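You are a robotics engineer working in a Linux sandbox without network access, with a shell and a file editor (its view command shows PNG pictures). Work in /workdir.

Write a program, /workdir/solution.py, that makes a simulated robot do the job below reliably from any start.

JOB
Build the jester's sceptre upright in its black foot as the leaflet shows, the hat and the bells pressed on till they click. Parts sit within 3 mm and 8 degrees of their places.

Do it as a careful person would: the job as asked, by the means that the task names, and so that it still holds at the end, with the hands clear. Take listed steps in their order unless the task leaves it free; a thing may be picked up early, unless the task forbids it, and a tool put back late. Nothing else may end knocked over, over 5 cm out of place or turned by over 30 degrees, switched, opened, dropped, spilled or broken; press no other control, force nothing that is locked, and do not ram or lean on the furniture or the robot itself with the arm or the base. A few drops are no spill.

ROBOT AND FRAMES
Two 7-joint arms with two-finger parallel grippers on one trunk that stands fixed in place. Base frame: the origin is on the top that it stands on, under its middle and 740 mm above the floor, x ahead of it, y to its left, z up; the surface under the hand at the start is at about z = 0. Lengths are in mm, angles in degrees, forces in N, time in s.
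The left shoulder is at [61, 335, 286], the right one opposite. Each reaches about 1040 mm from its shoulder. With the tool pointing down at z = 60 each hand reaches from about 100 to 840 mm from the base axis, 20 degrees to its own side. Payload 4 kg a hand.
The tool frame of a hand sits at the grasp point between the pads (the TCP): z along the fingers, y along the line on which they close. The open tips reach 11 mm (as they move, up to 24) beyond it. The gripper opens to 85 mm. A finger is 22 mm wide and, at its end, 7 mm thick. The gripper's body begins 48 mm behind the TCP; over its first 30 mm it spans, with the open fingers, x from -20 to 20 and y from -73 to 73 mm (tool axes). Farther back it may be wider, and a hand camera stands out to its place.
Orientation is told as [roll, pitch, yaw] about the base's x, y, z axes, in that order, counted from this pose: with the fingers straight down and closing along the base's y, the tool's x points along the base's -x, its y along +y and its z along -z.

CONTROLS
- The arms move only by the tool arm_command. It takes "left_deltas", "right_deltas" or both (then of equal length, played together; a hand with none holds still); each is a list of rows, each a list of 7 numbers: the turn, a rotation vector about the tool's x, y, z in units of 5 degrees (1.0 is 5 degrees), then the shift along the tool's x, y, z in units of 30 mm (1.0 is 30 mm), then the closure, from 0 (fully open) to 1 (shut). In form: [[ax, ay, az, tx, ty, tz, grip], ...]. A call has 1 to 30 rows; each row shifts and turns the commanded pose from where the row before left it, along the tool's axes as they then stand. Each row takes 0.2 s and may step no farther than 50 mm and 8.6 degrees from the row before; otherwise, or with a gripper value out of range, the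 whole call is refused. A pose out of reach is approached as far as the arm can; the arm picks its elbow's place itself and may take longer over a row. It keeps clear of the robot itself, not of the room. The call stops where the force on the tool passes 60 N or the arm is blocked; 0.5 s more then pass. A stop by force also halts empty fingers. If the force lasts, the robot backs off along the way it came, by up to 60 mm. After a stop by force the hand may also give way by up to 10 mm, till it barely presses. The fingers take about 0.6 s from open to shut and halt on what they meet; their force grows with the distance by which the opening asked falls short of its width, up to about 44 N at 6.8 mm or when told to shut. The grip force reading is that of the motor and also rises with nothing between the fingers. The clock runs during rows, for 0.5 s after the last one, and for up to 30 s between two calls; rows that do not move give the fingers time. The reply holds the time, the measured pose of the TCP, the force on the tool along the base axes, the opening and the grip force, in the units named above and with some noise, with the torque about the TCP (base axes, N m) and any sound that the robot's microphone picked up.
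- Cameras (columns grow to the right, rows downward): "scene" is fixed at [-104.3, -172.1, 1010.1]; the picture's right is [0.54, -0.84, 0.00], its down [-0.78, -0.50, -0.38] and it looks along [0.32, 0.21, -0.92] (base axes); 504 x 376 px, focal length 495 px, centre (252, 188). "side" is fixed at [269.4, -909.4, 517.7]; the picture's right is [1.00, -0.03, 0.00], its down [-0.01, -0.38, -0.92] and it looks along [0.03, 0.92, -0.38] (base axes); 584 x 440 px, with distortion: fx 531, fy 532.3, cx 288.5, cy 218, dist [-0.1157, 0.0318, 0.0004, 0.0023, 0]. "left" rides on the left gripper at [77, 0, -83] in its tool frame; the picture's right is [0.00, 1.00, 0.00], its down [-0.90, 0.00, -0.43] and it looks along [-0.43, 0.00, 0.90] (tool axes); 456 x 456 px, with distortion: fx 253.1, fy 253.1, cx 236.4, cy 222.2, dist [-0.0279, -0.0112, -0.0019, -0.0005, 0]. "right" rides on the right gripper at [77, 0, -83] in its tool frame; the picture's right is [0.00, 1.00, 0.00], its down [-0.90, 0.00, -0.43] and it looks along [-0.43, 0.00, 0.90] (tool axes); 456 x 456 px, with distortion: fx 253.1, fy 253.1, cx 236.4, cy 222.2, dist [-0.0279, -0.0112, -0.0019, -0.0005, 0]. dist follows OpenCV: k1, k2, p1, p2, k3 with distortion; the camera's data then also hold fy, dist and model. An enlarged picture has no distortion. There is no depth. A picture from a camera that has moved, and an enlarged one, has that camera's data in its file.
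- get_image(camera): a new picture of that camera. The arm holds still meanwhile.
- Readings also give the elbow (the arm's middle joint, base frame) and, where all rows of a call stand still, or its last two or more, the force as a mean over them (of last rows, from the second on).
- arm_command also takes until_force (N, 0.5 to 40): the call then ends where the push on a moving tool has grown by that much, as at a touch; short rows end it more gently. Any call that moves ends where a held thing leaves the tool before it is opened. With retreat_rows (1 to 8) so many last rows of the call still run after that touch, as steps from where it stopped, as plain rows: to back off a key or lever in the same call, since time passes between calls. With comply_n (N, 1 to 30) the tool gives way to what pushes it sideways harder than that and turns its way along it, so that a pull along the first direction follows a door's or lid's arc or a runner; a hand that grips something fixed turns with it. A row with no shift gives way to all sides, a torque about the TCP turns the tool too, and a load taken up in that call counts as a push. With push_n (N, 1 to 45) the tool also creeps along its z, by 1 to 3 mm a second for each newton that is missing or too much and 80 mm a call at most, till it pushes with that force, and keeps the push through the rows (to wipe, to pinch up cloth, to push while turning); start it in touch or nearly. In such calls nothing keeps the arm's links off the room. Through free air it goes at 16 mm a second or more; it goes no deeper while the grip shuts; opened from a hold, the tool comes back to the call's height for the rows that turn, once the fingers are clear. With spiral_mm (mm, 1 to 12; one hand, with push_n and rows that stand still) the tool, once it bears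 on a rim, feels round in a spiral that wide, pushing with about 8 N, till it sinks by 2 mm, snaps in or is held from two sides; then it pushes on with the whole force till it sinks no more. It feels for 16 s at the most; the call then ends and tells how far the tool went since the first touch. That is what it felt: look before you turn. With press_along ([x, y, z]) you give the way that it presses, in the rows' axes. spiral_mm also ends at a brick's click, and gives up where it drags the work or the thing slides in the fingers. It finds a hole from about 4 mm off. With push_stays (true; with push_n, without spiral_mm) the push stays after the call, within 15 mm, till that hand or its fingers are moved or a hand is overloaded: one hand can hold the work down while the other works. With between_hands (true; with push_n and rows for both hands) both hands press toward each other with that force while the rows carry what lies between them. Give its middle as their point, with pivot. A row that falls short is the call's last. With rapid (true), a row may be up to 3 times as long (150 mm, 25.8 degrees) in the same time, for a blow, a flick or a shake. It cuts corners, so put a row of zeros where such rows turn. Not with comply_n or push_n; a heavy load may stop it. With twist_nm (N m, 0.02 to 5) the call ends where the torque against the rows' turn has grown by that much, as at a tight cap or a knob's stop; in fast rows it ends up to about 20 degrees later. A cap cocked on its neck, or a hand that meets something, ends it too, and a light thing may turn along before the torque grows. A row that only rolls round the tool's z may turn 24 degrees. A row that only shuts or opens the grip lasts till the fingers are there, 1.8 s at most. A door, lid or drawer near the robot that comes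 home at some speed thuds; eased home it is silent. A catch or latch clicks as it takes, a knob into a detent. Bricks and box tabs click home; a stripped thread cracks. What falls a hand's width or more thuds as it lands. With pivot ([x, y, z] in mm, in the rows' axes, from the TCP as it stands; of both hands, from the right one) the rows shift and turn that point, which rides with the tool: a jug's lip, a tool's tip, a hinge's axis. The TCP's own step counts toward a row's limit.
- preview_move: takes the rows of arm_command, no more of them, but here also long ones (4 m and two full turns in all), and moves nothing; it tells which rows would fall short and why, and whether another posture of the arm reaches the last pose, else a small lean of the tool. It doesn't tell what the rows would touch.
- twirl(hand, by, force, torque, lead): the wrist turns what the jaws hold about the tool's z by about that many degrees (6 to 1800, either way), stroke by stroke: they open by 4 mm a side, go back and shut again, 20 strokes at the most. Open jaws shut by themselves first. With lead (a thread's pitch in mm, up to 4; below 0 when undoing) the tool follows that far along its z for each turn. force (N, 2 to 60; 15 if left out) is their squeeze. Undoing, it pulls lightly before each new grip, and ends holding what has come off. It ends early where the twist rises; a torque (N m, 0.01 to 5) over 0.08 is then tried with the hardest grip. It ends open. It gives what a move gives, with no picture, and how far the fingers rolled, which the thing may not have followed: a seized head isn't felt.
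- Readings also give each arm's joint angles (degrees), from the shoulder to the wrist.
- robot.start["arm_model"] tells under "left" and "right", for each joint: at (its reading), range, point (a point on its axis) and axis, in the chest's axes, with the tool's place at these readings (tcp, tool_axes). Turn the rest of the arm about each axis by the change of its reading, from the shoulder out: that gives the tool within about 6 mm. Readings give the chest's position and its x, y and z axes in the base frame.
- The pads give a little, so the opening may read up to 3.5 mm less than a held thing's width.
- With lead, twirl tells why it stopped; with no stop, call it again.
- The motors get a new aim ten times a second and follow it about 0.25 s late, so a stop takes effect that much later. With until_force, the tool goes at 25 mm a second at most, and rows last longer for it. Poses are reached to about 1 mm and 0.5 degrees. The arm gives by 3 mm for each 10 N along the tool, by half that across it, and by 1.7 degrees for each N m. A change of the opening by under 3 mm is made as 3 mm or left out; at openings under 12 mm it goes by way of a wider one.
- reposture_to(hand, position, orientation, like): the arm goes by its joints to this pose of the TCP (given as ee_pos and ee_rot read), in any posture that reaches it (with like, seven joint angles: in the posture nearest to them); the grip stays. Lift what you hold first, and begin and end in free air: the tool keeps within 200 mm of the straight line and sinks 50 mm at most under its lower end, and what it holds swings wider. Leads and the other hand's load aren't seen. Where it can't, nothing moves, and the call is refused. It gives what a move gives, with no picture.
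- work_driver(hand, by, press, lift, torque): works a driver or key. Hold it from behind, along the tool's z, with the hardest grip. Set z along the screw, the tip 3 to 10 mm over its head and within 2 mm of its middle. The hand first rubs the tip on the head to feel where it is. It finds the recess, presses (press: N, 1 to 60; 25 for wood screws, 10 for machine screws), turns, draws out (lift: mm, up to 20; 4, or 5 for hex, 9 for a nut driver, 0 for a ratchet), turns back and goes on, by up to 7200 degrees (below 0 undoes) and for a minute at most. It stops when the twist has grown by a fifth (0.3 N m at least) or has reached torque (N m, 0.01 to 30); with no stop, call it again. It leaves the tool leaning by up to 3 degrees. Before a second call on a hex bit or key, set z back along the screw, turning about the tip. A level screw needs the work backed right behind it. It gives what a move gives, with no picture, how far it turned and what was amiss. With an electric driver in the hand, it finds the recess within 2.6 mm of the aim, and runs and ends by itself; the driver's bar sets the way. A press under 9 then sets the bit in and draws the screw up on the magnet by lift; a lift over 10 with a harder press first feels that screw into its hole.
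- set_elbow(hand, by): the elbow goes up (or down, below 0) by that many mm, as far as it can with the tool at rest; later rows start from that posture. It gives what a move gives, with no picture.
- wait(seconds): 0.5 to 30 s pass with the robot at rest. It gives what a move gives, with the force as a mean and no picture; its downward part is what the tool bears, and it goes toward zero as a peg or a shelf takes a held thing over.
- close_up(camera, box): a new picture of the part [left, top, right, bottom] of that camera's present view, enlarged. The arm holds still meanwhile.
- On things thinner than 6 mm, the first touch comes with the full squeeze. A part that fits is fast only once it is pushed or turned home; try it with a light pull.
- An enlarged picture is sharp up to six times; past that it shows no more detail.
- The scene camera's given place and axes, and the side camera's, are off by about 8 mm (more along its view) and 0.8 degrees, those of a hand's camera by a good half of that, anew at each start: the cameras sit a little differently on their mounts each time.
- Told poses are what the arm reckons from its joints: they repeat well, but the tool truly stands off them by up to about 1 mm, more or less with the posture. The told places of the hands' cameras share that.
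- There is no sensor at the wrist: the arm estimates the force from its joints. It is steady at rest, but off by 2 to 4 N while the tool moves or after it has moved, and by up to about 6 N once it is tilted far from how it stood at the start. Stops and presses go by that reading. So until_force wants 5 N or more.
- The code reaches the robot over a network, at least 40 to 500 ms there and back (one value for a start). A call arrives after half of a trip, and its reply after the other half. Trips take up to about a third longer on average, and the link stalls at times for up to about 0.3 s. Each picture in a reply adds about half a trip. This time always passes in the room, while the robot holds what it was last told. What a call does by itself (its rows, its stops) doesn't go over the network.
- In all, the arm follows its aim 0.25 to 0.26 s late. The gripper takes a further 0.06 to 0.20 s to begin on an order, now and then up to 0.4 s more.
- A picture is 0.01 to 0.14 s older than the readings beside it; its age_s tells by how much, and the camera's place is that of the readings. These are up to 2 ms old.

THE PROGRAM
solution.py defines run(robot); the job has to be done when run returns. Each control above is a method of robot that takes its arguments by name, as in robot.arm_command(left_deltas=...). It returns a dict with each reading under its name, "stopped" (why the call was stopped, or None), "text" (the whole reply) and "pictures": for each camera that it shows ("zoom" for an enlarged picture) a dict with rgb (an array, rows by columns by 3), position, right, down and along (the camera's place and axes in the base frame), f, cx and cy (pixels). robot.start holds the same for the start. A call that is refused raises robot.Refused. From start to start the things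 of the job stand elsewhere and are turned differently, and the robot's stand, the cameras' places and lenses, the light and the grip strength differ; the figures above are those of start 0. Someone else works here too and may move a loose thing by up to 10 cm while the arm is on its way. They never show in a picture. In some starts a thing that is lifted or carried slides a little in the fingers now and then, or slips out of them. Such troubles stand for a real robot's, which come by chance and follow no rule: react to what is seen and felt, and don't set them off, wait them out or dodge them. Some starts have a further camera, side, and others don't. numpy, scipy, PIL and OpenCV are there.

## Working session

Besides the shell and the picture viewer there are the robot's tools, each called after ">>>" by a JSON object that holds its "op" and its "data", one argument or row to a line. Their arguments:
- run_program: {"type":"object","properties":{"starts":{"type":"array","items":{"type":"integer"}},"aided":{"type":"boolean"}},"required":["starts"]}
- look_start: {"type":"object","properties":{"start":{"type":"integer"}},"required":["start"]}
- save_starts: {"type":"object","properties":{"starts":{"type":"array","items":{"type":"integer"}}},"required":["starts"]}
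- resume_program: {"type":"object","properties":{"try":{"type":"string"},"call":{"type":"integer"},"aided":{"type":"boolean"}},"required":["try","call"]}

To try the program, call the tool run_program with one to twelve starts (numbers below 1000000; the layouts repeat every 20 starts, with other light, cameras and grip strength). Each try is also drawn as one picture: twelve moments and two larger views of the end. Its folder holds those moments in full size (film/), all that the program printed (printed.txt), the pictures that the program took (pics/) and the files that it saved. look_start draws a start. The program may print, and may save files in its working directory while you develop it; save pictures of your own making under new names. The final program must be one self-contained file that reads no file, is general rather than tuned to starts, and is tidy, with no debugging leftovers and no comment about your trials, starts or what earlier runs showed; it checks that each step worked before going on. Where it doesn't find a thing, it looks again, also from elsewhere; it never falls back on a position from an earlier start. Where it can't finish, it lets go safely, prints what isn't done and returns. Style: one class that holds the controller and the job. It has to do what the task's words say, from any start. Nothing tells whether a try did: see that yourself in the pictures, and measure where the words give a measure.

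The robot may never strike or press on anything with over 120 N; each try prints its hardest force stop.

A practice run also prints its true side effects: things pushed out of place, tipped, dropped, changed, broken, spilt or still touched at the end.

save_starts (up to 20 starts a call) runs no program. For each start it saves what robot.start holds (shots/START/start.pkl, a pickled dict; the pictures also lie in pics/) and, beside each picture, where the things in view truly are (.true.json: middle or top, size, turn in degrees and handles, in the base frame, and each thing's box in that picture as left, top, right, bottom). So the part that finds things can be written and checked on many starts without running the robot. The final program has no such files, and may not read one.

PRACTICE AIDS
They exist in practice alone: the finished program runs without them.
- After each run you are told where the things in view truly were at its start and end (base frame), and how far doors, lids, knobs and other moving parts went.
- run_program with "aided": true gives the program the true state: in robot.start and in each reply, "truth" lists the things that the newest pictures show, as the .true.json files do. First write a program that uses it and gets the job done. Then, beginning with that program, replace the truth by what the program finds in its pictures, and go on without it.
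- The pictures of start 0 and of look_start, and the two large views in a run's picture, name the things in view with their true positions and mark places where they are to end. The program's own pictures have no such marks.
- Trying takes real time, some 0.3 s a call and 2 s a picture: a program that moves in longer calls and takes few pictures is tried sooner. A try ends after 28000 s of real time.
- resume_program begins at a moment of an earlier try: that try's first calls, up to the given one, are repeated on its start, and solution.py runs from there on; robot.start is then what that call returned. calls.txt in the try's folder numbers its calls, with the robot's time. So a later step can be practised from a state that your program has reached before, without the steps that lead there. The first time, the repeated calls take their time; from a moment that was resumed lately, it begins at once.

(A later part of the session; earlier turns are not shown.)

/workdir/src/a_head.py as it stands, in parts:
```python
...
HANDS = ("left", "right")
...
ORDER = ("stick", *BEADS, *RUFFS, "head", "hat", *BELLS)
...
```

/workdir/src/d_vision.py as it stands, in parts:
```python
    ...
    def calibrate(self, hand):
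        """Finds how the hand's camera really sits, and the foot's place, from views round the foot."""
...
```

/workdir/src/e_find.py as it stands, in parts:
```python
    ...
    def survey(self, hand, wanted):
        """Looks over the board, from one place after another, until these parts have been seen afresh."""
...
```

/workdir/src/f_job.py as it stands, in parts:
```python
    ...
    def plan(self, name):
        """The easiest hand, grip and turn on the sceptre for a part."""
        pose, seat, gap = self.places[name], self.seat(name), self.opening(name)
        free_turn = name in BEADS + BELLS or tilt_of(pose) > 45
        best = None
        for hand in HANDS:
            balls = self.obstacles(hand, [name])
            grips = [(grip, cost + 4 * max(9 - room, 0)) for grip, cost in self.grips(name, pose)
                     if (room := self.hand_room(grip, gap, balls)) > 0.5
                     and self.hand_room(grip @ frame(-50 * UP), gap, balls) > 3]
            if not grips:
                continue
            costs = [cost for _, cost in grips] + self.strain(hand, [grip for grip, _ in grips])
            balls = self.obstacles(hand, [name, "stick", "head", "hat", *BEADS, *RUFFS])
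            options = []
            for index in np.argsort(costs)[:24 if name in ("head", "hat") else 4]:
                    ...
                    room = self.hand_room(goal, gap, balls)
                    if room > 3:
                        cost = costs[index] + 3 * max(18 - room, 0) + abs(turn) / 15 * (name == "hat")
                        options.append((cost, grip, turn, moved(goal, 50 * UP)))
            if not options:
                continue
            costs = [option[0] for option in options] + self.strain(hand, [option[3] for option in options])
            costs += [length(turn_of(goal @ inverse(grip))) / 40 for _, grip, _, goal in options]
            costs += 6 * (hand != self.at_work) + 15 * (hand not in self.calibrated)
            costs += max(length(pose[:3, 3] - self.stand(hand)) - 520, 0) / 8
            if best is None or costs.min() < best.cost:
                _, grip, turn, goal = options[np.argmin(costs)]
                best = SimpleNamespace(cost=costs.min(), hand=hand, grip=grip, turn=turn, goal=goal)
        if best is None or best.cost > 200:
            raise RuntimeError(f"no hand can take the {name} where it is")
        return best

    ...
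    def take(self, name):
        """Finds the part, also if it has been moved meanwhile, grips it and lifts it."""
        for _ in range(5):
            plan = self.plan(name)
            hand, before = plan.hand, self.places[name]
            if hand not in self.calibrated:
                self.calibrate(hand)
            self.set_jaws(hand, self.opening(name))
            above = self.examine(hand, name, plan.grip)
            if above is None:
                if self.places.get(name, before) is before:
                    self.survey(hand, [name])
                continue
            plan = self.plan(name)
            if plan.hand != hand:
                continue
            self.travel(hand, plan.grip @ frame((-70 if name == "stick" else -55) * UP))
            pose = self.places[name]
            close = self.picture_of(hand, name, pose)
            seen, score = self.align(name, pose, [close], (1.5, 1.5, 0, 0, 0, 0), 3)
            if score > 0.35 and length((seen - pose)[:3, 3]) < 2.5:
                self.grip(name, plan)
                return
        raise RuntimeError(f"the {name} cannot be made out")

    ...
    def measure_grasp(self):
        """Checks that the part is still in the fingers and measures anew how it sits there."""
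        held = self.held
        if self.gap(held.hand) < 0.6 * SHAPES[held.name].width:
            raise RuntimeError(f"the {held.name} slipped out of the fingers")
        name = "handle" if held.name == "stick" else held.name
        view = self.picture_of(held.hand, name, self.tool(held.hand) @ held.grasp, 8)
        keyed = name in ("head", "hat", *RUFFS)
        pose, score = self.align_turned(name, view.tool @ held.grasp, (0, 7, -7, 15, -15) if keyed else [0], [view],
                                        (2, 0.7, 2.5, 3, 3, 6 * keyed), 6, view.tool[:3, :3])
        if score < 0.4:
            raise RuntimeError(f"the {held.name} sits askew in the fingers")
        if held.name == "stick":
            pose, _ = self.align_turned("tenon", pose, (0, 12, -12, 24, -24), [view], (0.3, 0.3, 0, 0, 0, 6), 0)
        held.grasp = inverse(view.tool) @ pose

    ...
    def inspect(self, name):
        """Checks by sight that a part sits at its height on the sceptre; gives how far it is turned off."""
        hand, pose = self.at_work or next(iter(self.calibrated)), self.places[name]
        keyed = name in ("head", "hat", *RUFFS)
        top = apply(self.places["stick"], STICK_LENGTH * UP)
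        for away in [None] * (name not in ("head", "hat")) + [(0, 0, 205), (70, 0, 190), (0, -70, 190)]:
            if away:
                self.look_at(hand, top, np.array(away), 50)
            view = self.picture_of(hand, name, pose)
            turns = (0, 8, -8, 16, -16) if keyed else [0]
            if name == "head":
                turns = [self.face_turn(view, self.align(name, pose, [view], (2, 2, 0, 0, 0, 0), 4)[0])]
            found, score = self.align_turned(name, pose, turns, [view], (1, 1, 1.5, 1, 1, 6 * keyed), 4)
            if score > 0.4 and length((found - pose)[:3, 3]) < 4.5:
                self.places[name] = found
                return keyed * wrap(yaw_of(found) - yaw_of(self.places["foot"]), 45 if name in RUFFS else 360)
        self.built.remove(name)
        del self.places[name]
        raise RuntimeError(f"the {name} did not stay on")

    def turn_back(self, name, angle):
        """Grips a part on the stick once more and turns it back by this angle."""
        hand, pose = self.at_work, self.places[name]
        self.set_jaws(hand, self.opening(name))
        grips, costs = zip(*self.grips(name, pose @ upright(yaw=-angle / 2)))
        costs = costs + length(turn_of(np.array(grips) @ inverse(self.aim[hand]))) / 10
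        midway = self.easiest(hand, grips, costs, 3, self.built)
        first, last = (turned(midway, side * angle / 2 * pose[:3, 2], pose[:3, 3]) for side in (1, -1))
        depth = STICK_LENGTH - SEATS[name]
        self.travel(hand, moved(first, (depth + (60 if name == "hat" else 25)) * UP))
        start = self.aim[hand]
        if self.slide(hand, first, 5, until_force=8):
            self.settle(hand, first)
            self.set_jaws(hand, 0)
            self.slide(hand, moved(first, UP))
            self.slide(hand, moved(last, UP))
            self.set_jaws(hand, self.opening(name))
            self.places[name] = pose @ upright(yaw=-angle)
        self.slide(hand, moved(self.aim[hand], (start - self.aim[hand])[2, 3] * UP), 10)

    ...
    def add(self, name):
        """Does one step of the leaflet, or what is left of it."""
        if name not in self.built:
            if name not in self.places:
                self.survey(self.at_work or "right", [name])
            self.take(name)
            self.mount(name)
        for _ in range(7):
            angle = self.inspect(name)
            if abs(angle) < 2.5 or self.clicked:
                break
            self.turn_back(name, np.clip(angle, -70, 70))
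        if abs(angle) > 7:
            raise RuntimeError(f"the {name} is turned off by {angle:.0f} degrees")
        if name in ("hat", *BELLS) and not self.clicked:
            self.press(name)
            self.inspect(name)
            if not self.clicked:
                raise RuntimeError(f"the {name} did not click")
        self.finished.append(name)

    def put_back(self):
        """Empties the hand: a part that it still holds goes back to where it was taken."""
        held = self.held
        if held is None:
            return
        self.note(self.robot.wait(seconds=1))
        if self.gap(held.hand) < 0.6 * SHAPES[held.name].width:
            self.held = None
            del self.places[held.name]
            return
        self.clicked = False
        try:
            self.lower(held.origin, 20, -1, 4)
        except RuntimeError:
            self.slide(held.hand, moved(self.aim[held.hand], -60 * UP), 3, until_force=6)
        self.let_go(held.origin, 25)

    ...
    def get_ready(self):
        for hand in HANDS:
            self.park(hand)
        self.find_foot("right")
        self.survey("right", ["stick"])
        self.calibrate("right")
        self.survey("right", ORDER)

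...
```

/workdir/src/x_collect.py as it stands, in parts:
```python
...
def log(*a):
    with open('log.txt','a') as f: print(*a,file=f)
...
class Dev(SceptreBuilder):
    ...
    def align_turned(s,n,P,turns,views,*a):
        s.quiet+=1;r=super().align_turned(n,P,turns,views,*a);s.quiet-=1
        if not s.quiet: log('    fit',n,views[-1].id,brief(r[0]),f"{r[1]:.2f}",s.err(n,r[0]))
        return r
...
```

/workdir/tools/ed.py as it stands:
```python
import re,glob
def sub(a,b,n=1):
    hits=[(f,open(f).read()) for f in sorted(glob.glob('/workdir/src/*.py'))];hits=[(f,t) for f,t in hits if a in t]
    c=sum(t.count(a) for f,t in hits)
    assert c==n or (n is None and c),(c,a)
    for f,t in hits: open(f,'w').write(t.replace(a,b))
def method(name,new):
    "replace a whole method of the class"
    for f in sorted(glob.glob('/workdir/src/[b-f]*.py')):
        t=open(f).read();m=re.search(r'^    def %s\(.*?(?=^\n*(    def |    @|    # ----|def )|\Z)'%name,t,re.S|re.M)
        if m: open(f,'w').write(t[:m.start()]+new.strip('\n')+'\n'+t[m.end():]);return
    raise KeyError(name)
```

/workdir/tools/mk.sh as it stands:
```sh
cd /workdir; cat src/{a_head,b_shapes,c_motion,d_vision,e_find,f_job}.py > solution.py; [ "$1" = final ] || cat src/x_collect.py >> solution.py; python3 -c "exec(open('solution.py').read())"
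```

```bash
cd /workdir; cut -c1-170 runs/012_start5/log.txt
```

```text
  get_ready #0
  park #0 left
  park #2 right
    locate foot 0 (295.8,-126.0,11.0 y0.0 t0.0) err [-2.2 -6.   0. ] y0 T0
  survey #10 right ['stick']
    locate stick 1 (417.9,-338.2,15.0 y-0.0 t0.0) err [-0.1 -3.2  0. ] y-0 T0
  calibrate #12 right
    fit foot 2 (303.7,-120.4,22.0 y0.1 t0.1) 1.00 err [ 5.7 -0.4 11. ] y0 T0
    fit foot 3 (303.0,-120.4,22.2 y0.1 t0.3) 0.97 err [ 5.  -0.4 11.2] y0 T0
    fit foot 4 (300.6,-115.8,22.2 y0.0 t0.2) 0.91 err [ 2.6  4.2 11.2] y0 T0
    fit foot 5 (292.1,-120.2,22.7 y0.1 t0.4) 0.95 err [-5.9 -0.2 11.7] y0 T0
    fit foot 6 (291.6,-120.2,22.1 y-0.0 t0.2) 0.99 err [-6.4 -0.2 11.1] y-0 T0
  survey #23 right ('stick', 'green bead', 'yellow bead', '
    locate stick 7 (418.0,-335.0,15.0 y0.0 t0.0) err [ 0. -0.  0.] y0 T0
    locate head 7 (430.3,-127.1,11.0 y-0.0 t0.0) err [-0.7 -0.1  0. ] y-149 T0
    locate hat 7 (387.7,-235.4,11.0 y0.2 t0.0) err [-0.3 -0.4  0. ] y0 T0
    locate green bead 7 (356.3,-322.9,11.0 y0.0 t0.0) err [ 0.3 -0.9  0. ] y0 T0
    locate bell 1 7 (268.3,-226.7,11.0 y0.0 t0.0) err [-0.7 -0.7 -0.5] y0 T0
    locate bell 2 7 (428.9,-198.9,11.0 y0.0 t0.0) err [-0.1  0.1 -0.5] y0 T0
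    locate lilac ruff 8 (407.2,-11.2,19.0 y0.1 t0.0) err [-0.8 -1.2 -0.5] y0 T0
    locate pink ruff 8 (397.0,78.9,19.0 y0.5 t0.0) err [-1.  -1.1 -0.5] y0 T0
    locate red bead 8 (307.6,32.6,11.0 y0.0 t0.0) err [-1.4 -1.4 -0. ] y0 T0
    locate yellow bead 8 (267.8,82.5,11.0 y0.0 t0.0) err [-1.2 -1.5 -0. ] y0 T0
    locate bell 3 8 (265.5,-31.2,11.0 y0.0 t0.0) err [-1.5 -2.2 -0.5] y0 T0
 add #27 stick
  examine #28 right stick (418.0,-335.0,187.0 y-90.0 t180.0)
    fit stick 10 (418.1,-334.2,14.9 y0.0 t0.2) 0.90 err [ 0.1  0.8 -0.1] y0 T0
    fit stick 11 (418.2,-334.0,14.9 y-0.0 t0.2) 0.79 err [ 0.2  1.  -0.1] y-0 T0
  grip #33 stick  right 0 0 [358.  -1. 187.   0.   0.  90.]
    fit handle 12 (417.8,-333.7,75.8 y0.1 t0.3) 0.86 err [-0.2  1.3 -0.2] y0 T0
    fit tenon 12 (417.7,-333.9,75.8 y-0.1 t0.3) 0.91 err [-0.3  1.1 -0.2] y-0 T0
  measure_sceptre #37 right stick (297.8,-119.9,193.7 y55.8 t179.4)
    fit foot 13 (297.8,-120.2,11.0 y0.2 t0.0) 0.98 err [-0.2 -0.2  0. ] y0 T0
  lower #39 (297.8,-120.2,21.0 y0.2 t0.0) 20.0 -1.5 4
    fit handle 14 (298.7,-120.1,61.6 y0.0 t0.4) 0.86 err [-2.  -1.1 -0.4] y0 T1
    fit tenon 14 (298.7,-120.4,61.6 y0.0 t0.4) 0.93 err [-2.1 -1.4 -0.4] y0 T1
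    fit handle 15 (298.9,-120.2,48.3 y0.0 t0.4) 0.85 err [-1.9 -1.2  0.3] y0 T1
    fit tenon 15 (298.9,-120.5,48.3 y0.1 t0.4) 0.84 err [-1.9 -1.5  0.3] y0 T1
    fit handle 16 (297.1,-120.5,21.3 y0.1 t0.1) 0.86 err [-0.9 -0.5  0.3] y0 T0
    fit tenon 16 (297.0,-120.5,21.3 y23.9 t0.1) 0.33 err [-1.  -0.5  0.3] y24 T0
  let_go #52 (297.8,-120.2,21.0 y0.2 t0.0) 21.5 (296.7,-120.3,21.3 y23.9 t0.2) 8.2
  inspect #54 stick
    fit stick 17 (297.4,-120.4,21.0 y0.2 t0.1) 0.75 err [-0.6 -0.4  0. ] y0 T0
 add #55 green bead
  examine #56 right green bead (356.3,-322.9,37.4 y165.0 t180.0)
    fit green bead 19 (355.9,-321.3,11.1 y-0.0 t0.0) 0.98 err [-0.1  0.7  0.1] y-0 T0
    fit green bead 20 (355.9,-321.4,11.1 y-0.0 t0.0) 0.91 err [-0.1  0.6  0.1] y-0 T0
  grip #61 green bead  right 13 0 [ 296.    2.   37.    0.    0. -165.]
    fit green bead 21 (356.0,-321.4,71.9 y0.0 t0.2) 0.98 err [-0.   0.6 -0.1] y0 T0
  measure_sceptre #68 right green bead (296.8,-120.5,137.3 y-24.7 t179.7)
    fit tip 22 (297.8,-120.2,21.0 y0.2 t0.1) 0.71 err [-0.2 -0.2  0. ] y0 T0
  lower #70 (297.6,-120.3,111.0 y0.2 t0.0) 114.0 42.7 46.7
    fit green bead 23 (298.7,-121.1,245.6 y0.1 t0.4) 0.99 err [-0.3 -0.1  0.6] y-0 T0
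    fit green bead 24 (297.6,-121.0,232.6 y0.0 t0.4) 0.99 err [-0.4 -1.   0.6] y-0 T0
    fit green bead 25 (296.9,-120.8,153.7 y0.0 t0.3) 0.85 err [-0.1 -0.8 -0.3] y-0 T0
  let_go #79 (297.6,-120.3,111.0 y0.2 t0.0) 71.3 (296.8,-120.7,153.7 y0.0 t0.2) 25.7
  inspect #81 green bead
    fit green bead 26 (297.5,-120.6,111.6 y0.2 t0.0) 0.74 err [-0.5 -0.6  0.6] y0 T0
 add #82 yellow bead
  examine #82 right yellow bead (267.8,82.5,37.4 y-120.0 t180.0)
    fit yellow bead 28 (268.3,83.2,11.2 y-0.0 t0.0) 0.96 err [-0.7 -0.8  0.2] y-0 T0
    fit yellow bead 29 (268.2,83.5,11.2 y-0.0 t0.0) 0.95 err [-0.8 -0.5  0.2] y-0 T0
  grip #88 yellow bead  right 0 0 [463.  63.  38.   0.   0. 120.]
    fit yellow bead 30 (269.2,82.5,71.6 y0.0 t0.3) 0.99 err [-0.8 -1.5  0.6] y0 T0
  measure_sceptre #95 right yellow bead (297.7,-120.4,153.1 y152.9 t179.7)
    fit tip 31 (297.8,-120.2,21.0 y0.2 t0.1) 0.88 err [-0.2 -0.2  0. ] y0 T0
  lower #97 (297.6,-120.3,126.6 y0.2 t0.0) 98.4 26.9 30.9
    fit yellow bead 32 (297.8,-120.1,245.5 y0.5 t0.2) 0.97 err [-0.2 -0.1  0.5] y-0 T0
    fit yellow bead 33 (298.1,-120.5,233.4 y0.5 t0.2) 0.98 err [-0.9 -0.5  0.4] y-0 T0
    fit yellow bead 34 (297.3,-120.9,153.8 y0.5 t0.2) 0.83 err [-0.7 -0.9 -0.2] y0 T0
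  let_go #110 (297.6,-120.3,126.6 y0.2 t0.0) 71.5 (297.3,-120.9,153.8 y0.4 t0.2) 25.7
  inspect #112 yellow bead
    fit yellow bead 35 (297.9,-120.3,127.2 y0.2 t0.1) 0.76 err [-0.1 -0.3  0.2] y0 T0
 add #113 red bead
  examine #113 right red bead (307.6,32.6,37.4 y-120.0 t180.0)
    fit red bead 37 (308.2,33.6,11.1 y-0.0 t0.0) 1.00 err [-0.8 -0.4  0.1] y-0 T0
    fit red bead 38 (308.4,33.5,11.1 y-0.0 t0.0) 0.94 err [-0.6 -0.5  0.1] y-0 T0
  grip #118 red bead  right 0 0 [440.  56.  38.   0.   0. 150.]
    fit red bead 39 (308.3,33.6,71.6 y0.1 t0.1) 0.99 err [-0.7 -0.4  0.6] y0 T0
  measure_sceptre #126 right red bead (297.0,-119.9,168.8 y-32.5 t179.8)
    fit tip 40 (297.7,-120.3,21.0 y0.2 t0.1) 0.80 err [-0.3 -0.3  0. ] y0 T0
  lower #128 (297.4,-120.4,142.4 y0.2 t0.0) 82.6 11.2 15.2
    fit red bead 41 (297.0,-120.3,245.8 y0.1 t0.1) 0.98 err [ 0.  -0.3 -0.2] y-0 T0
    fit red bead 42 (297.1,-120.0,232.9 y0.1 t0.4) 0.98 err [-0.8 -0.9 -0.1] y0 T1
    fit red bead 43 (297.4,-120.9,153.3 y0.1 t0.3) 0.85 err [-0.6  0.1  0.3] y0 T0
  let_go #141 (297.4,-120.4,142.4 y0.2 t0.0) 71.4 (297.3,-120.9,153.3 y0.0 t0.1) 25.7
  inspect #143 red bead
    fit red bead 44 (297.0,-120.8,142.9 y0.2 t0.1) 0.78 err [-1.  -0.8 -0.1] y0 T0
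 add #144 lilac ruff
  examine #145 right lilac ruff (407.2,-11.2,40.5 y-90.1 t180.0)
    fit lilac ruff 46 (407.4,-10.2,19.4 y0.1 t0.1) 1.00 err [-0.6 -0.2 -0.1] y0 T0
    fit lilac ruff 47 (407.5,-9.9,19.4 y0.1 t0.1) 0.99 err [-0.5  0.1 -0.1] y0 T0
  grip #150 lilac ruff  right 0 0 [472.  43.  41.   0.   0.  90.]
    fit lilac ruff 48 (406.8,-10.2,79.7 y0.0 t0.6) 0.98 err [-1.3 -0.2  0.2] y0 T1
  measure_sceptre #160 right lilac ruff (297.3,-120.5,179.5 y-116.3 t179.1)
    fit tip 49 (298.0,-120.3,21.0 y0.2 t0.2) 0.84 err [ 0.  -0.3  0. ] y0 T0
  lower #162 (297.6,-120.5,158.3 y0.2 t0.0) 66.7 0.5 4.5
    fit lilac ruff 50 (296.9,-120.4,245.1 y0.2 t0.0) 0.96 err [-1.1 -0.4 -0.4] y0 T0
    fit lilac ruff 51 (297.1,-120.0,232.4 y0.1 t0.0) 0.97 err [-0.9  0.  -0.1] y0 T0
    fit lilac ruff 52 (298.9,-120.2,159.4 y0.1 t0.1) 0.88 err [-0.1 -0.2 -0.1] y0 T0
  let_go #175 (297.6,-120.5,158.3 y0.2 t0.0) 66.2 (298.9,-120.2,159.4 y0.0 t0.2) 58.1
  inspect #177 lilac ruff
    fit lilac ruff 53 (297.8,-120.0,158.8 y0.2 t0.1) 0.84 err [-0.2  0.   0.3] y0 T0
 add #178 pink ruff
  examine #179 right pink ruff (397.0,78.9,42.7 y-90.5 t180.0)
    fit pink ruff 55 (397.0,79.8,19.3 y0.1 t0.0) 1.00 err [-1.  -0.2 -0.2] y0 T0
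    fit pink ruff 56 (397.5,79.8,19.3 y0.1 t0.0) 0.98 err [-0.5 -0.2 -0.2] y0 T0
  grip #184 pink ruff  right 1 0 [531.  51.  43.   0.   0. 135.]
    fit pink ruff 57 (397.2,79.7,79.0 y0.1 t0.2) 0.95 err [-0.8 -0.3  0.5] y0 T0
  measure_sceptre #194 right pink ruff (297.5,-120.4,189.7 y-145.6 t179.9)
    fit tip 58 (297.7,-120.2,21.0 y0.2 t0.2) 0.78 err [-0.3 -0.2  0. ] y0 T0
  lower #196 (297.5,-120.5,165.3 y0.2 t0.0) 59.7 0.3 4.3
    fit pink ruff 59 (297.5,-121.1,245.6 y0.2 t0.3) 0.95 err [-0.5 -0.1  0.1] y0 T0
    fit pink ruff 60 (297.1,-120.1,232.1 y0.2 t0.3) 0.95 err [-0.9 -0.1 -0.4] y0 T0
    fit pink ruff 61 (297.8,-120.3,165.6 y0.2 t0.4) 0.83 err [-0.2 -0.3  0.1] y0 T0
  let_go #209 (297.5,-120.5,165.3 y0.2 t0.0) 59.4 (297.7,-120.2,165.6 y0.2 t0.3) 46.0
  inspect #211 pink ruff
    fit pink ruff 62 (297.5,-120.1,165.3 y0.1 t0.2) 0.86 err [-0.5 -0.1 -0.2] y0 T0
 add #212 head
  examine #213 right head (430.3,-127.1,42.9 y105.0 t180.0)
    fit head 64 (430.4,-126.6,11.3 y0.0 t0.0) 0.67 err [-0.6  0.4  0.3] y-149 T0
    fit head 64 (430.4,-126.7,11.4 y149.1 t0.2) 0.85 err [-0.6  0.3  0.4] y0 T0
    fit head 65 (430.6,-126.9,11.4 y149.1 t0.2) 0.77 err [-0.4  0.1  0.4] y0 T0
  grip #218 head  right 4 0 [ 423.   29.   43.    0.    0. -121.]
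    fit head 66 (430.9,-126.3,71.5 y147.1 t0.3) 0.84 err [-0.1  0.7  0.5] y-2 T0
  measure_sceptre #227 right head (297.5,-119.6,204.1 y4.3 t179.5)
    fit tip 67 (297.9,-120.1,21.0 y0.2 t0.2) 0.79 err [-0.1 -0.1  0. ] y0 T0
  lower #229 (297.5,-120.5,172.2 y0.2 t0.0) 52.8 0.3 4.3
    fit head 68 (297.4,-120.8,245.2 y0.4 t0.2) 0.87 err [-0.6 -0.8  0.2] y-3 T0
    fit head 69 (298.0,-121.3,232.0 y0.3 t0.2) 0.86 err [-1.  -1.3  1. ] y-3 T0
    fit head 70 (297.5,-120.5,173.2 y0.3 t0.3) 0.82 err [-0.5 -0.5  0.2] y-3 T0
  let_go #242 (297.5,-120.5,172.2 y0.2 t0.0) 52.5 (297.4,-120.5,173.2 y0.3 t0.2) 43.7
  inspect #244 head
    fit head 71 (297.8,-120.4,172.2 y0.2 t0.0) 0.74 err [-0.2 -0.4  0.2] y-3 T0
    fit head 71 (297.8,-120.4,172.7 y1.9 t0.0) 0.83 err [-0.2 -0.4  0.7] y-1 T0
 add #246 hat
  examine #247 right hat (387.7,-235.4,37.7 y-90.2 t180.0)
    locate hat 73 (387.6,-234.5,11.0 y0.1 t0.0) err [-0.4  0.5  0. ] y0 T0
    fit hat 73 (387.7,-234.5,11.1 y0.1 t0.1) 0.94 err [-0.3  0.5  0.1] y0 T0
    fit hat 74 (387.8,-234.4,11.1 y0.1 t0.1) 0.78 err [-0.2  0.6  0.1] y0 T0
  grip #252 hat  right 0 0 [341.  16.  38.   0.   0.  90.]
    fit hat 75 (386.6,-235.5,71.9 y0.1 t0.2) 0.75 err [-0.4 -0.5  0.9] y0 T0
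  measure_sceptre #262 right hat (297.6,-119.5,237.2 y100.2 t179.6)
    fit tip 76 (297.8,-120.0,21.0 y0.2 t0.1) 0.63 err [-0.2  0.   0. ] y0 T0
  lower #264 (297.4,-120.3,212.0 y0.2 t0.0) 13.0 3 7
    fit hat 77 (297.2,-119.5,244.7 y0.0 t0.2) 0.76 err [-0.8 -0.5  0.7] y0 T0
    fit hat 78 (296.9,-121.0,231.6 y0.0 t0.2) 0.76 err [-1.1 -1.   0.6] y0 T0
    fit hat 79 (297.0,-119.6,215.0 y0.2 t0.2) 0.78 err [-1.  -0.6  1. ] y0 T0
  let_go #277 (297.4,-120.3,212.0 y0.2 t0.0) 10.0 (297.0,-119.6,215.0 y0.1 t0.1) 35.9
  inspect #279 hat
    fit hat 80 (297.3,-120.1,212.3 y0.3 t0.0) 0.85 err [-0.7 -0.1  0.3] y0 T0
  press #281 hat
   ! 287 arm_command heard: snap
  inspect #288 hat
    fit hat 81 (297.5,-120.2,212.5 y0.3 t0.0) 0.86 err [-0.5 -0.2  0.5] y0 T0
 add #290 bell 1
  examine #291 right bell 1 (269.6,-227.0,39.2 y165.0 t164.0)
    fit bell 1 83 (268.5,-225.7,10.9 y0.0 t0.0) 1.00 err [-0.5  0.3 -0.6] y0 T0
    fit bell 1 84 (268.3,-225.4,10.9 y0.0 t0.0) 0.93 err [-0.7  0.6 -0.6] y0 T0
  grip #299 bell 1  right 40 0 [234.  26.  39.   4.  15. 165.]
    fit bell 1 85 (268.4,-226.0,70.9 y-0.1 t0.6) 0.92 err [-0.6 -0.   0.4] y-0 T0
  measure_sceptre #305 right bell 1 (299.2,-120.5,284.2 y168.4 t163.6)
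    fit hat 86 (297.1,-120.1,212.3 y0.3 t0.2) 0.87 err [-0.9 -0.1  0.3] y0 T0
  lower #307 (297.3,-120.1,256.3 y-0.0 t0.0) 5.4 0 3.1
    fit bell 1 87 (297.7,-119.9,282.2 y0.3 t0.4) 0.82 err [-0.3 -0.9  0.7] y-0 T0
    fit bell 1 88 (297.5,-119.8,269.2 y0.2 t0.4) 0.82 err [-0.5 -0.8  0.7] y-0 T0
    fit bell 1 89 (298.4,-119.7,258.2 y-0.3 t2.5) 0.84 err [ 0.  -0.5  0.7] y-0 T3
  let_go #314 (297.3,-120.1,256.3 y-0.0 t0.0) 5.4 (298.4,-119.6,258.2 y-0.4 t2.5) 16.4
  inspect #316 bell 1
    fit bell 1 90 (297.3,-120.1,257.5 y-0.0 t0.1) 0.93 err [-0.7 -0.1 -0. ] y-0 T0
  press #317 bell 1
   ! 329 arm_command heard: snap
  inspect #330 bell 1
    fit bell 1 91 (297.7,-120.0,257.0 y-0.0 t0.1) 0.70 err [-0.3  0.   0.5] y-0 T0
 add #331 bell 2
  examine #332 right bell 2 (428.9,-198.9,37.4 y-105.0 t180.0)
    fit bell 2 93 (428.5,-198.9,11.0 y0.0 t0.0) 1.00 err [-0.5  0.1 -0.5] y0 T0
    fit bell 2 94 (428.6,-198.7,11.0 y-0.0 t0.0) 0.88 err [-0.4  0.3 -0.5] y-0 T0
  grip #337 bell 2  right 0 0 [391.  20.  37.   0.   0.  90.]
    fit bell 2 95 (428.3,-199.2,71.4 y0.0 t0.3) 0.77 err [-0.7 -0.2 -0.1] y-0 T0
  measure_sceptre #342 right bell 2 (297.2,-80.2,277.0 y77.4 t179.8)
    fit hat 96 (297.6,-120.2,212.3 y0.2 t0.0) 0.75 err [-0.4 -0.2  0.3] y0 T0
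  lower #344 (297.5,-80.2,251.4 y0.0 t0.0) 5.4 0 3.1
    fit bell 2 97 (297.2,-80.2,278.0 y0.1 t0.3) 0.85 err [-0.8 -1.2  0.5] y0 T0
    fit bell 2 98 (297.1,-80.0,263.8 y0.1 t0.5) 0.77 err [-0.9 -1.   0.3] y0 T0
    fit bell 2 99 (297.9,-80.1,252.7 y0.1 t0.6) 0.74 err [-1.1 -1.2  0.2] y-0 T1
  let_go #357 (297.5,-80.2,251.4 y0.0 t0.0) 5.4 (297.9,-80.1,252.7 y0.0 t0.5) 16.4
  inspect #359 bell 2
    fit bell 2 100 (297.6,-80.1,251.7 y-0.0 t0.0) 0.77 err [-0.4 -0.1 -0.8] y-0 T0
  press #360 bell 2
   ! 369 arm_command heard: snap
  inspect #370 bell 2
    fit bell 2 101 (297.4,-80.1,250.8 y-0.0 t0.1) 0.72 err [-0.6 -0.1 -0.7] y-0 T0
 add #371 bell 3
  examine #372 right bell 3 (265.5,-30.6,38.6 y-90.0 t172.0)
    fit bell 3 103 (266.7,-29.5,10.9 y0.0 t0.0) 1.00 err [-0.3 -0.5 -0.6] y0 T0
    fit bell 3 104 (266.4,-29.9,10.9 y-0.0 t0.0) 0.84 err [-0.6 -0.9 -0.6] y-0 T0
  grip #378 bell 3  right 20 0 [365.  56.  38.  -8.  -0. -90.]
    fit bell 3 105 (266.6,-28.9,71.7 y0.0 t0.2) 0.89 err [-0.4  0.1  0.2] y-0 T0
  measure_sceptre #388 right bell 3 (297.8,-160.7,277.6 y-94.0 t171.8)
    fit hat 106 (297.0,-120.3,212.3 y0.3 t0.2) 0.65 err [-1.  -0.3  0.3] y0 T0
  lower #391 (297.3,-160.1,251.4 y0.0 t0.0) 5.4 0 3.1
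    fit bell 3 107 (297.2,-160.4,277.3 y0.3 t0.1) 0.88 err [-0.8  0.6  0.8] y-0 T0
    fit bell 3 108 (297.5,-160.1,263.9 y0.2 t0.3) 0.89 err [-0.5  0.9  0.4] y-0 T0
    fit bell 3 109 (298.1,-159.8,253.3 y0.3 t0.5) 0.90 err [0.1 0.3 0.8] y-0 T1
  let_go #399 (297.3,-160.1,251.4 y0.0 t0.0) 5.4 (298.1,-159.8,253.3 y0.2 t0.4) 16.8
  inspect #401 bell 3
    fit bell 3 110 (297.7,-160.7,251.6 y0.0 t0.1) 0.77 err [-0.3 -0.7 -0.9] y0 T0
  press #402 bell 3
   ! 419 arm_command heard: snap
  inspect #420 bell 3
    fit bell 3 111 (297.6,-160.1,250.4 y-0.0 t0.1) 0.78 err [-0.4 -1.1 -1.1] y-0 T0
  park #421 right
real 900 cpu 37
```

```bash
cd /workdir && cat > tools/sum.py <<'E'
"odd lines of a batch's logs: python3 tools/sum.py 013"
import sys,glob,re
for d in sorted(glob.glob(f'/workdir/runs/{sys.argv[1]}*'),key=lambda d:int(d.split('start')[1])):
    L=open(d+'/log.txt').read().split('\n');print('==',d.split('/')[-1],L[-2]);part=stage='';seen={}
    for l in L:
        w=l.split()
        if not w: continue
        odd=False
        if w[0]=='add': part=' '.join(w[2:])
        if w[0] in('fit','locate'):
            m=re.search(r'\) (\d\.\d\d)',l);e=re.search(r'err \[(.*?)\] y(-?\d+)',l)
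            odd=bool(m and float(m[1])<.55 and not(w[1]=='tenon' and stage=='lower')) or bool(e and part and (max(abs(float(x)) for x in e[1].split())>2.6 or (abs(int(e[2]))>5 and w[1] not in('head','tenon'))))
            odd|=w[0]=='locate' and part!='' and w[1]!='hat'
        elif w[0] in('!','FAIL'): odd='snap' not in l and not(stage=='press' and 'touch' in l)
        else:
            stage=w[0];odd=w[0] in('turn_back','put_back') or(w[0]=='survey' and part)
        if odd:
            k=(part,stage,w[0]);seen[k]=seen.get(k,0)+1
            if seen[k]<=2: print(f'  [{part}/{stage}]',re.sub(' +',' ',l.strip())[:130])
E
python3 tools/sum.py 012
```

```text
== 012_start4 real 559 cpu 32
  [hat/park] fit foot 72 (202.0,-16.6,13.9 y-0.0 t0.1) 0.16 err [4. 3.4 2.9] y-0 T0
  [hat/park] fit foot 73 (201.3,-23.6,6.6 y-0.3 t0.2) 0.59 err [ 3.3 -3.6 -4.4] y-0 T0
  [hat/park] FAIL add #251 the left camera does not see the foot
  [hat/put_back] put_back #251
  [hat/calibrate] fit foot 77 (200.9,-17.2,13.3 y0.3 t0.0) 0.18 err [2.9 2.8 2.3] y0 T0
  [hat/calibrate] fit foot 78 (201.3,-23.6,6.5 y-0.2 t0.2) 0.61 err [ 3.3 -3.6 -4.5] y-0 T0
  [hat/calibrate] FAIL add #263 the left camera does not see the foot
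  [hat/put_back] put_back #263
  [hat/calibrate] FAIL add #275 the left camera does not see the foot
== 012_start5 real 900 cpu 37
== 012_start10 real 534 cpu 28
  [head/park] fit foot 63 (196.0,-116.7,9.6 y-0.2 t0.0) 0.13 err [-2. 3.3 -1.4] y-0 T0
  [head/park] fit foot 64 (195.7,-121.2,16.7 y-0.0 t0.2) 0.57 err [-2.3 -1.2 5.7] y-0 T0
  [head/park] FAIL add #229 the left camera does not see the foot
  [head/put_back] put_back #229
  [head/calibrate] fit foot 68 (194.0,-117.7,16.6 y0.0 t0.0) 0.21 err [-4. 2.3 5.6] y0 T0
  [head/calibrate] fit foot 69 (195.5,-121.3,16.7 y-0.0 t0.2) 0.59 err [-2.5 -1.3 5.7] y-0 T0
  [head/calibrate] FAIL add #240 the left camera does not see the foot
  [head/put_back] put_back #240
  [head/calibrate] FAIL add #250 the left camera does not see the foot
== 012_start14 real 512 cpu 30
  [hat/park] fit foot 72 (190.9,-137.9,10.4 y-0.2 t0.0) 0.10 err [ -7.1 -17.9 -0.6] y-0 T0
  [hat/park] fit foot 73 (205.3,-126.1,9.6 y-0.1 t0.3) 0.58 err [ 7.3 -6.1 -1.4] y-0 T0
  [hat/park] FAIL add #242 the left camera does not see the foot
  [hat/put_back] put_back #242
  [hat/calibrate] fit foot 77 (189.4,-137.4,10.5 y-0.1 t0.0) 0.09 err [ -8.6 -17.4 -0.5] y-0 T0
  [hat/calibrate] fit foot 78 (205.2,-125.7,9.5 y-0.1 t0.3) 0.60 err [ 7.2 -5.7 -1.5] y-0 T0
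  [hat/calibrate] FAIL add #252 the left camera does not see the foot
  [hat/put_back] put_back #252
  [hat/calibrate] FAIL add #263 the left camera does not see the foot
```

View /workdir/runs/012_start5/film.png

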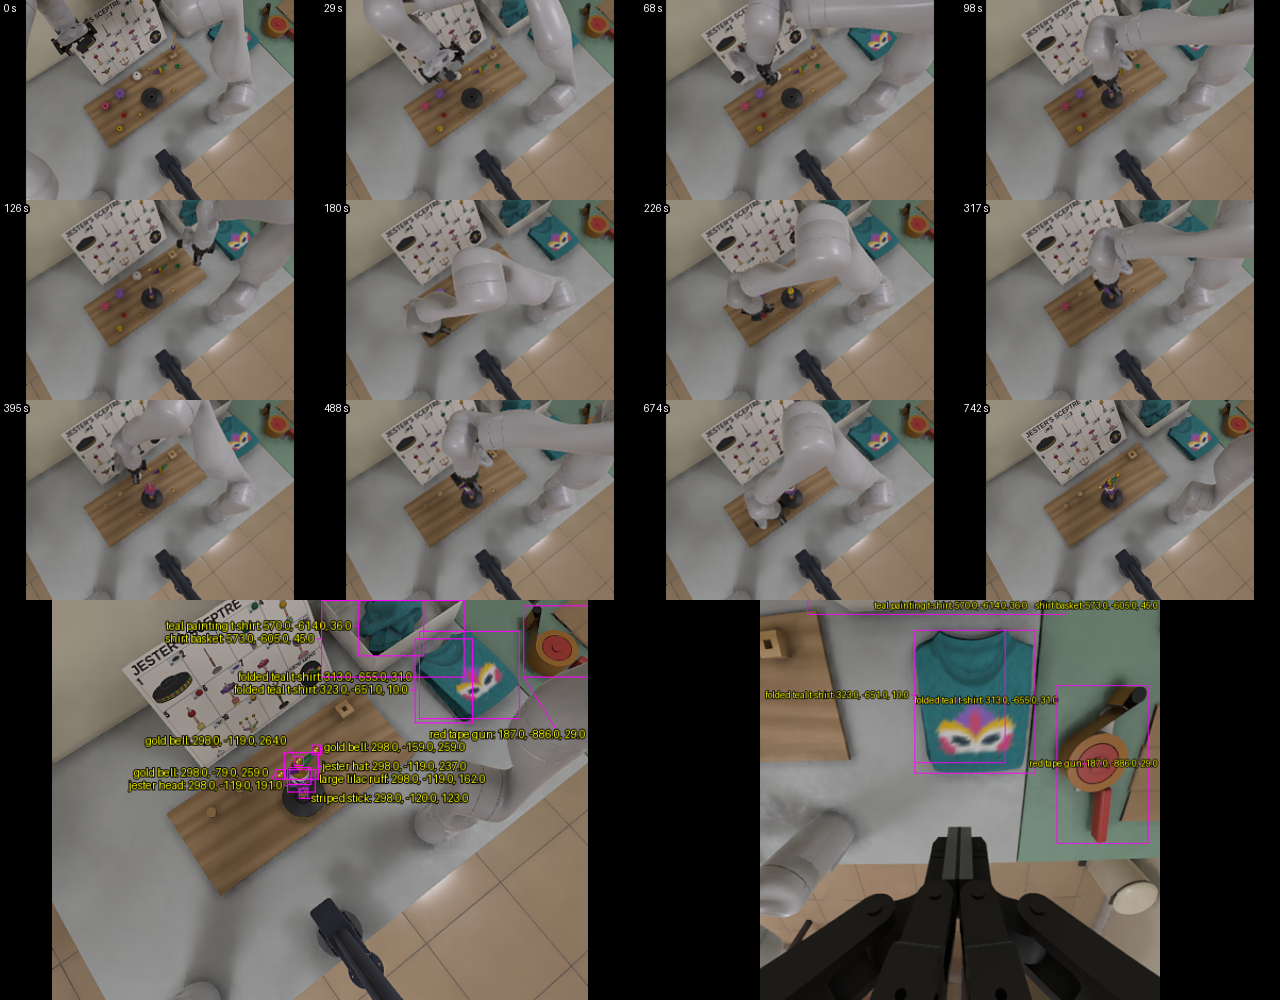

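```bash
cd /workdir && cat > tmp/e.py <<'E'
exec(open('tools/ed.py').read())
sub('''        self.calibrate("right")
        self.survey("right", ORDER)''','''        for hand in HANDS:
            self.calibrate(hand)
        self.survey("right", ORDER)''')
sub('''            if hand not in self.calibrated:
                self.calibrate(hand)
''','')
sub(' + 15 * (hand not in self.calibrated)','')
sub('self.at_work or next(iter(self.calibrated))','self.at_work or "right"')
sub('''            pose, _ = self.align_turned("tenon", pose, (0, 12, -12, 24, -24), [view], (0.3, 0.3, 0, 0, 0, 6), 0)
''','''            found, score = self.align_turned("tenon", pose, (0, 12, -12, 24, -24), [view], (0.3, 0.3, 0, 0, 0, 6), 0)
            pose = found if score > 0.55 else pose
''')
E
python3 tmp/e.py && bash tools/mk.sh
```

```text
(no output)
```

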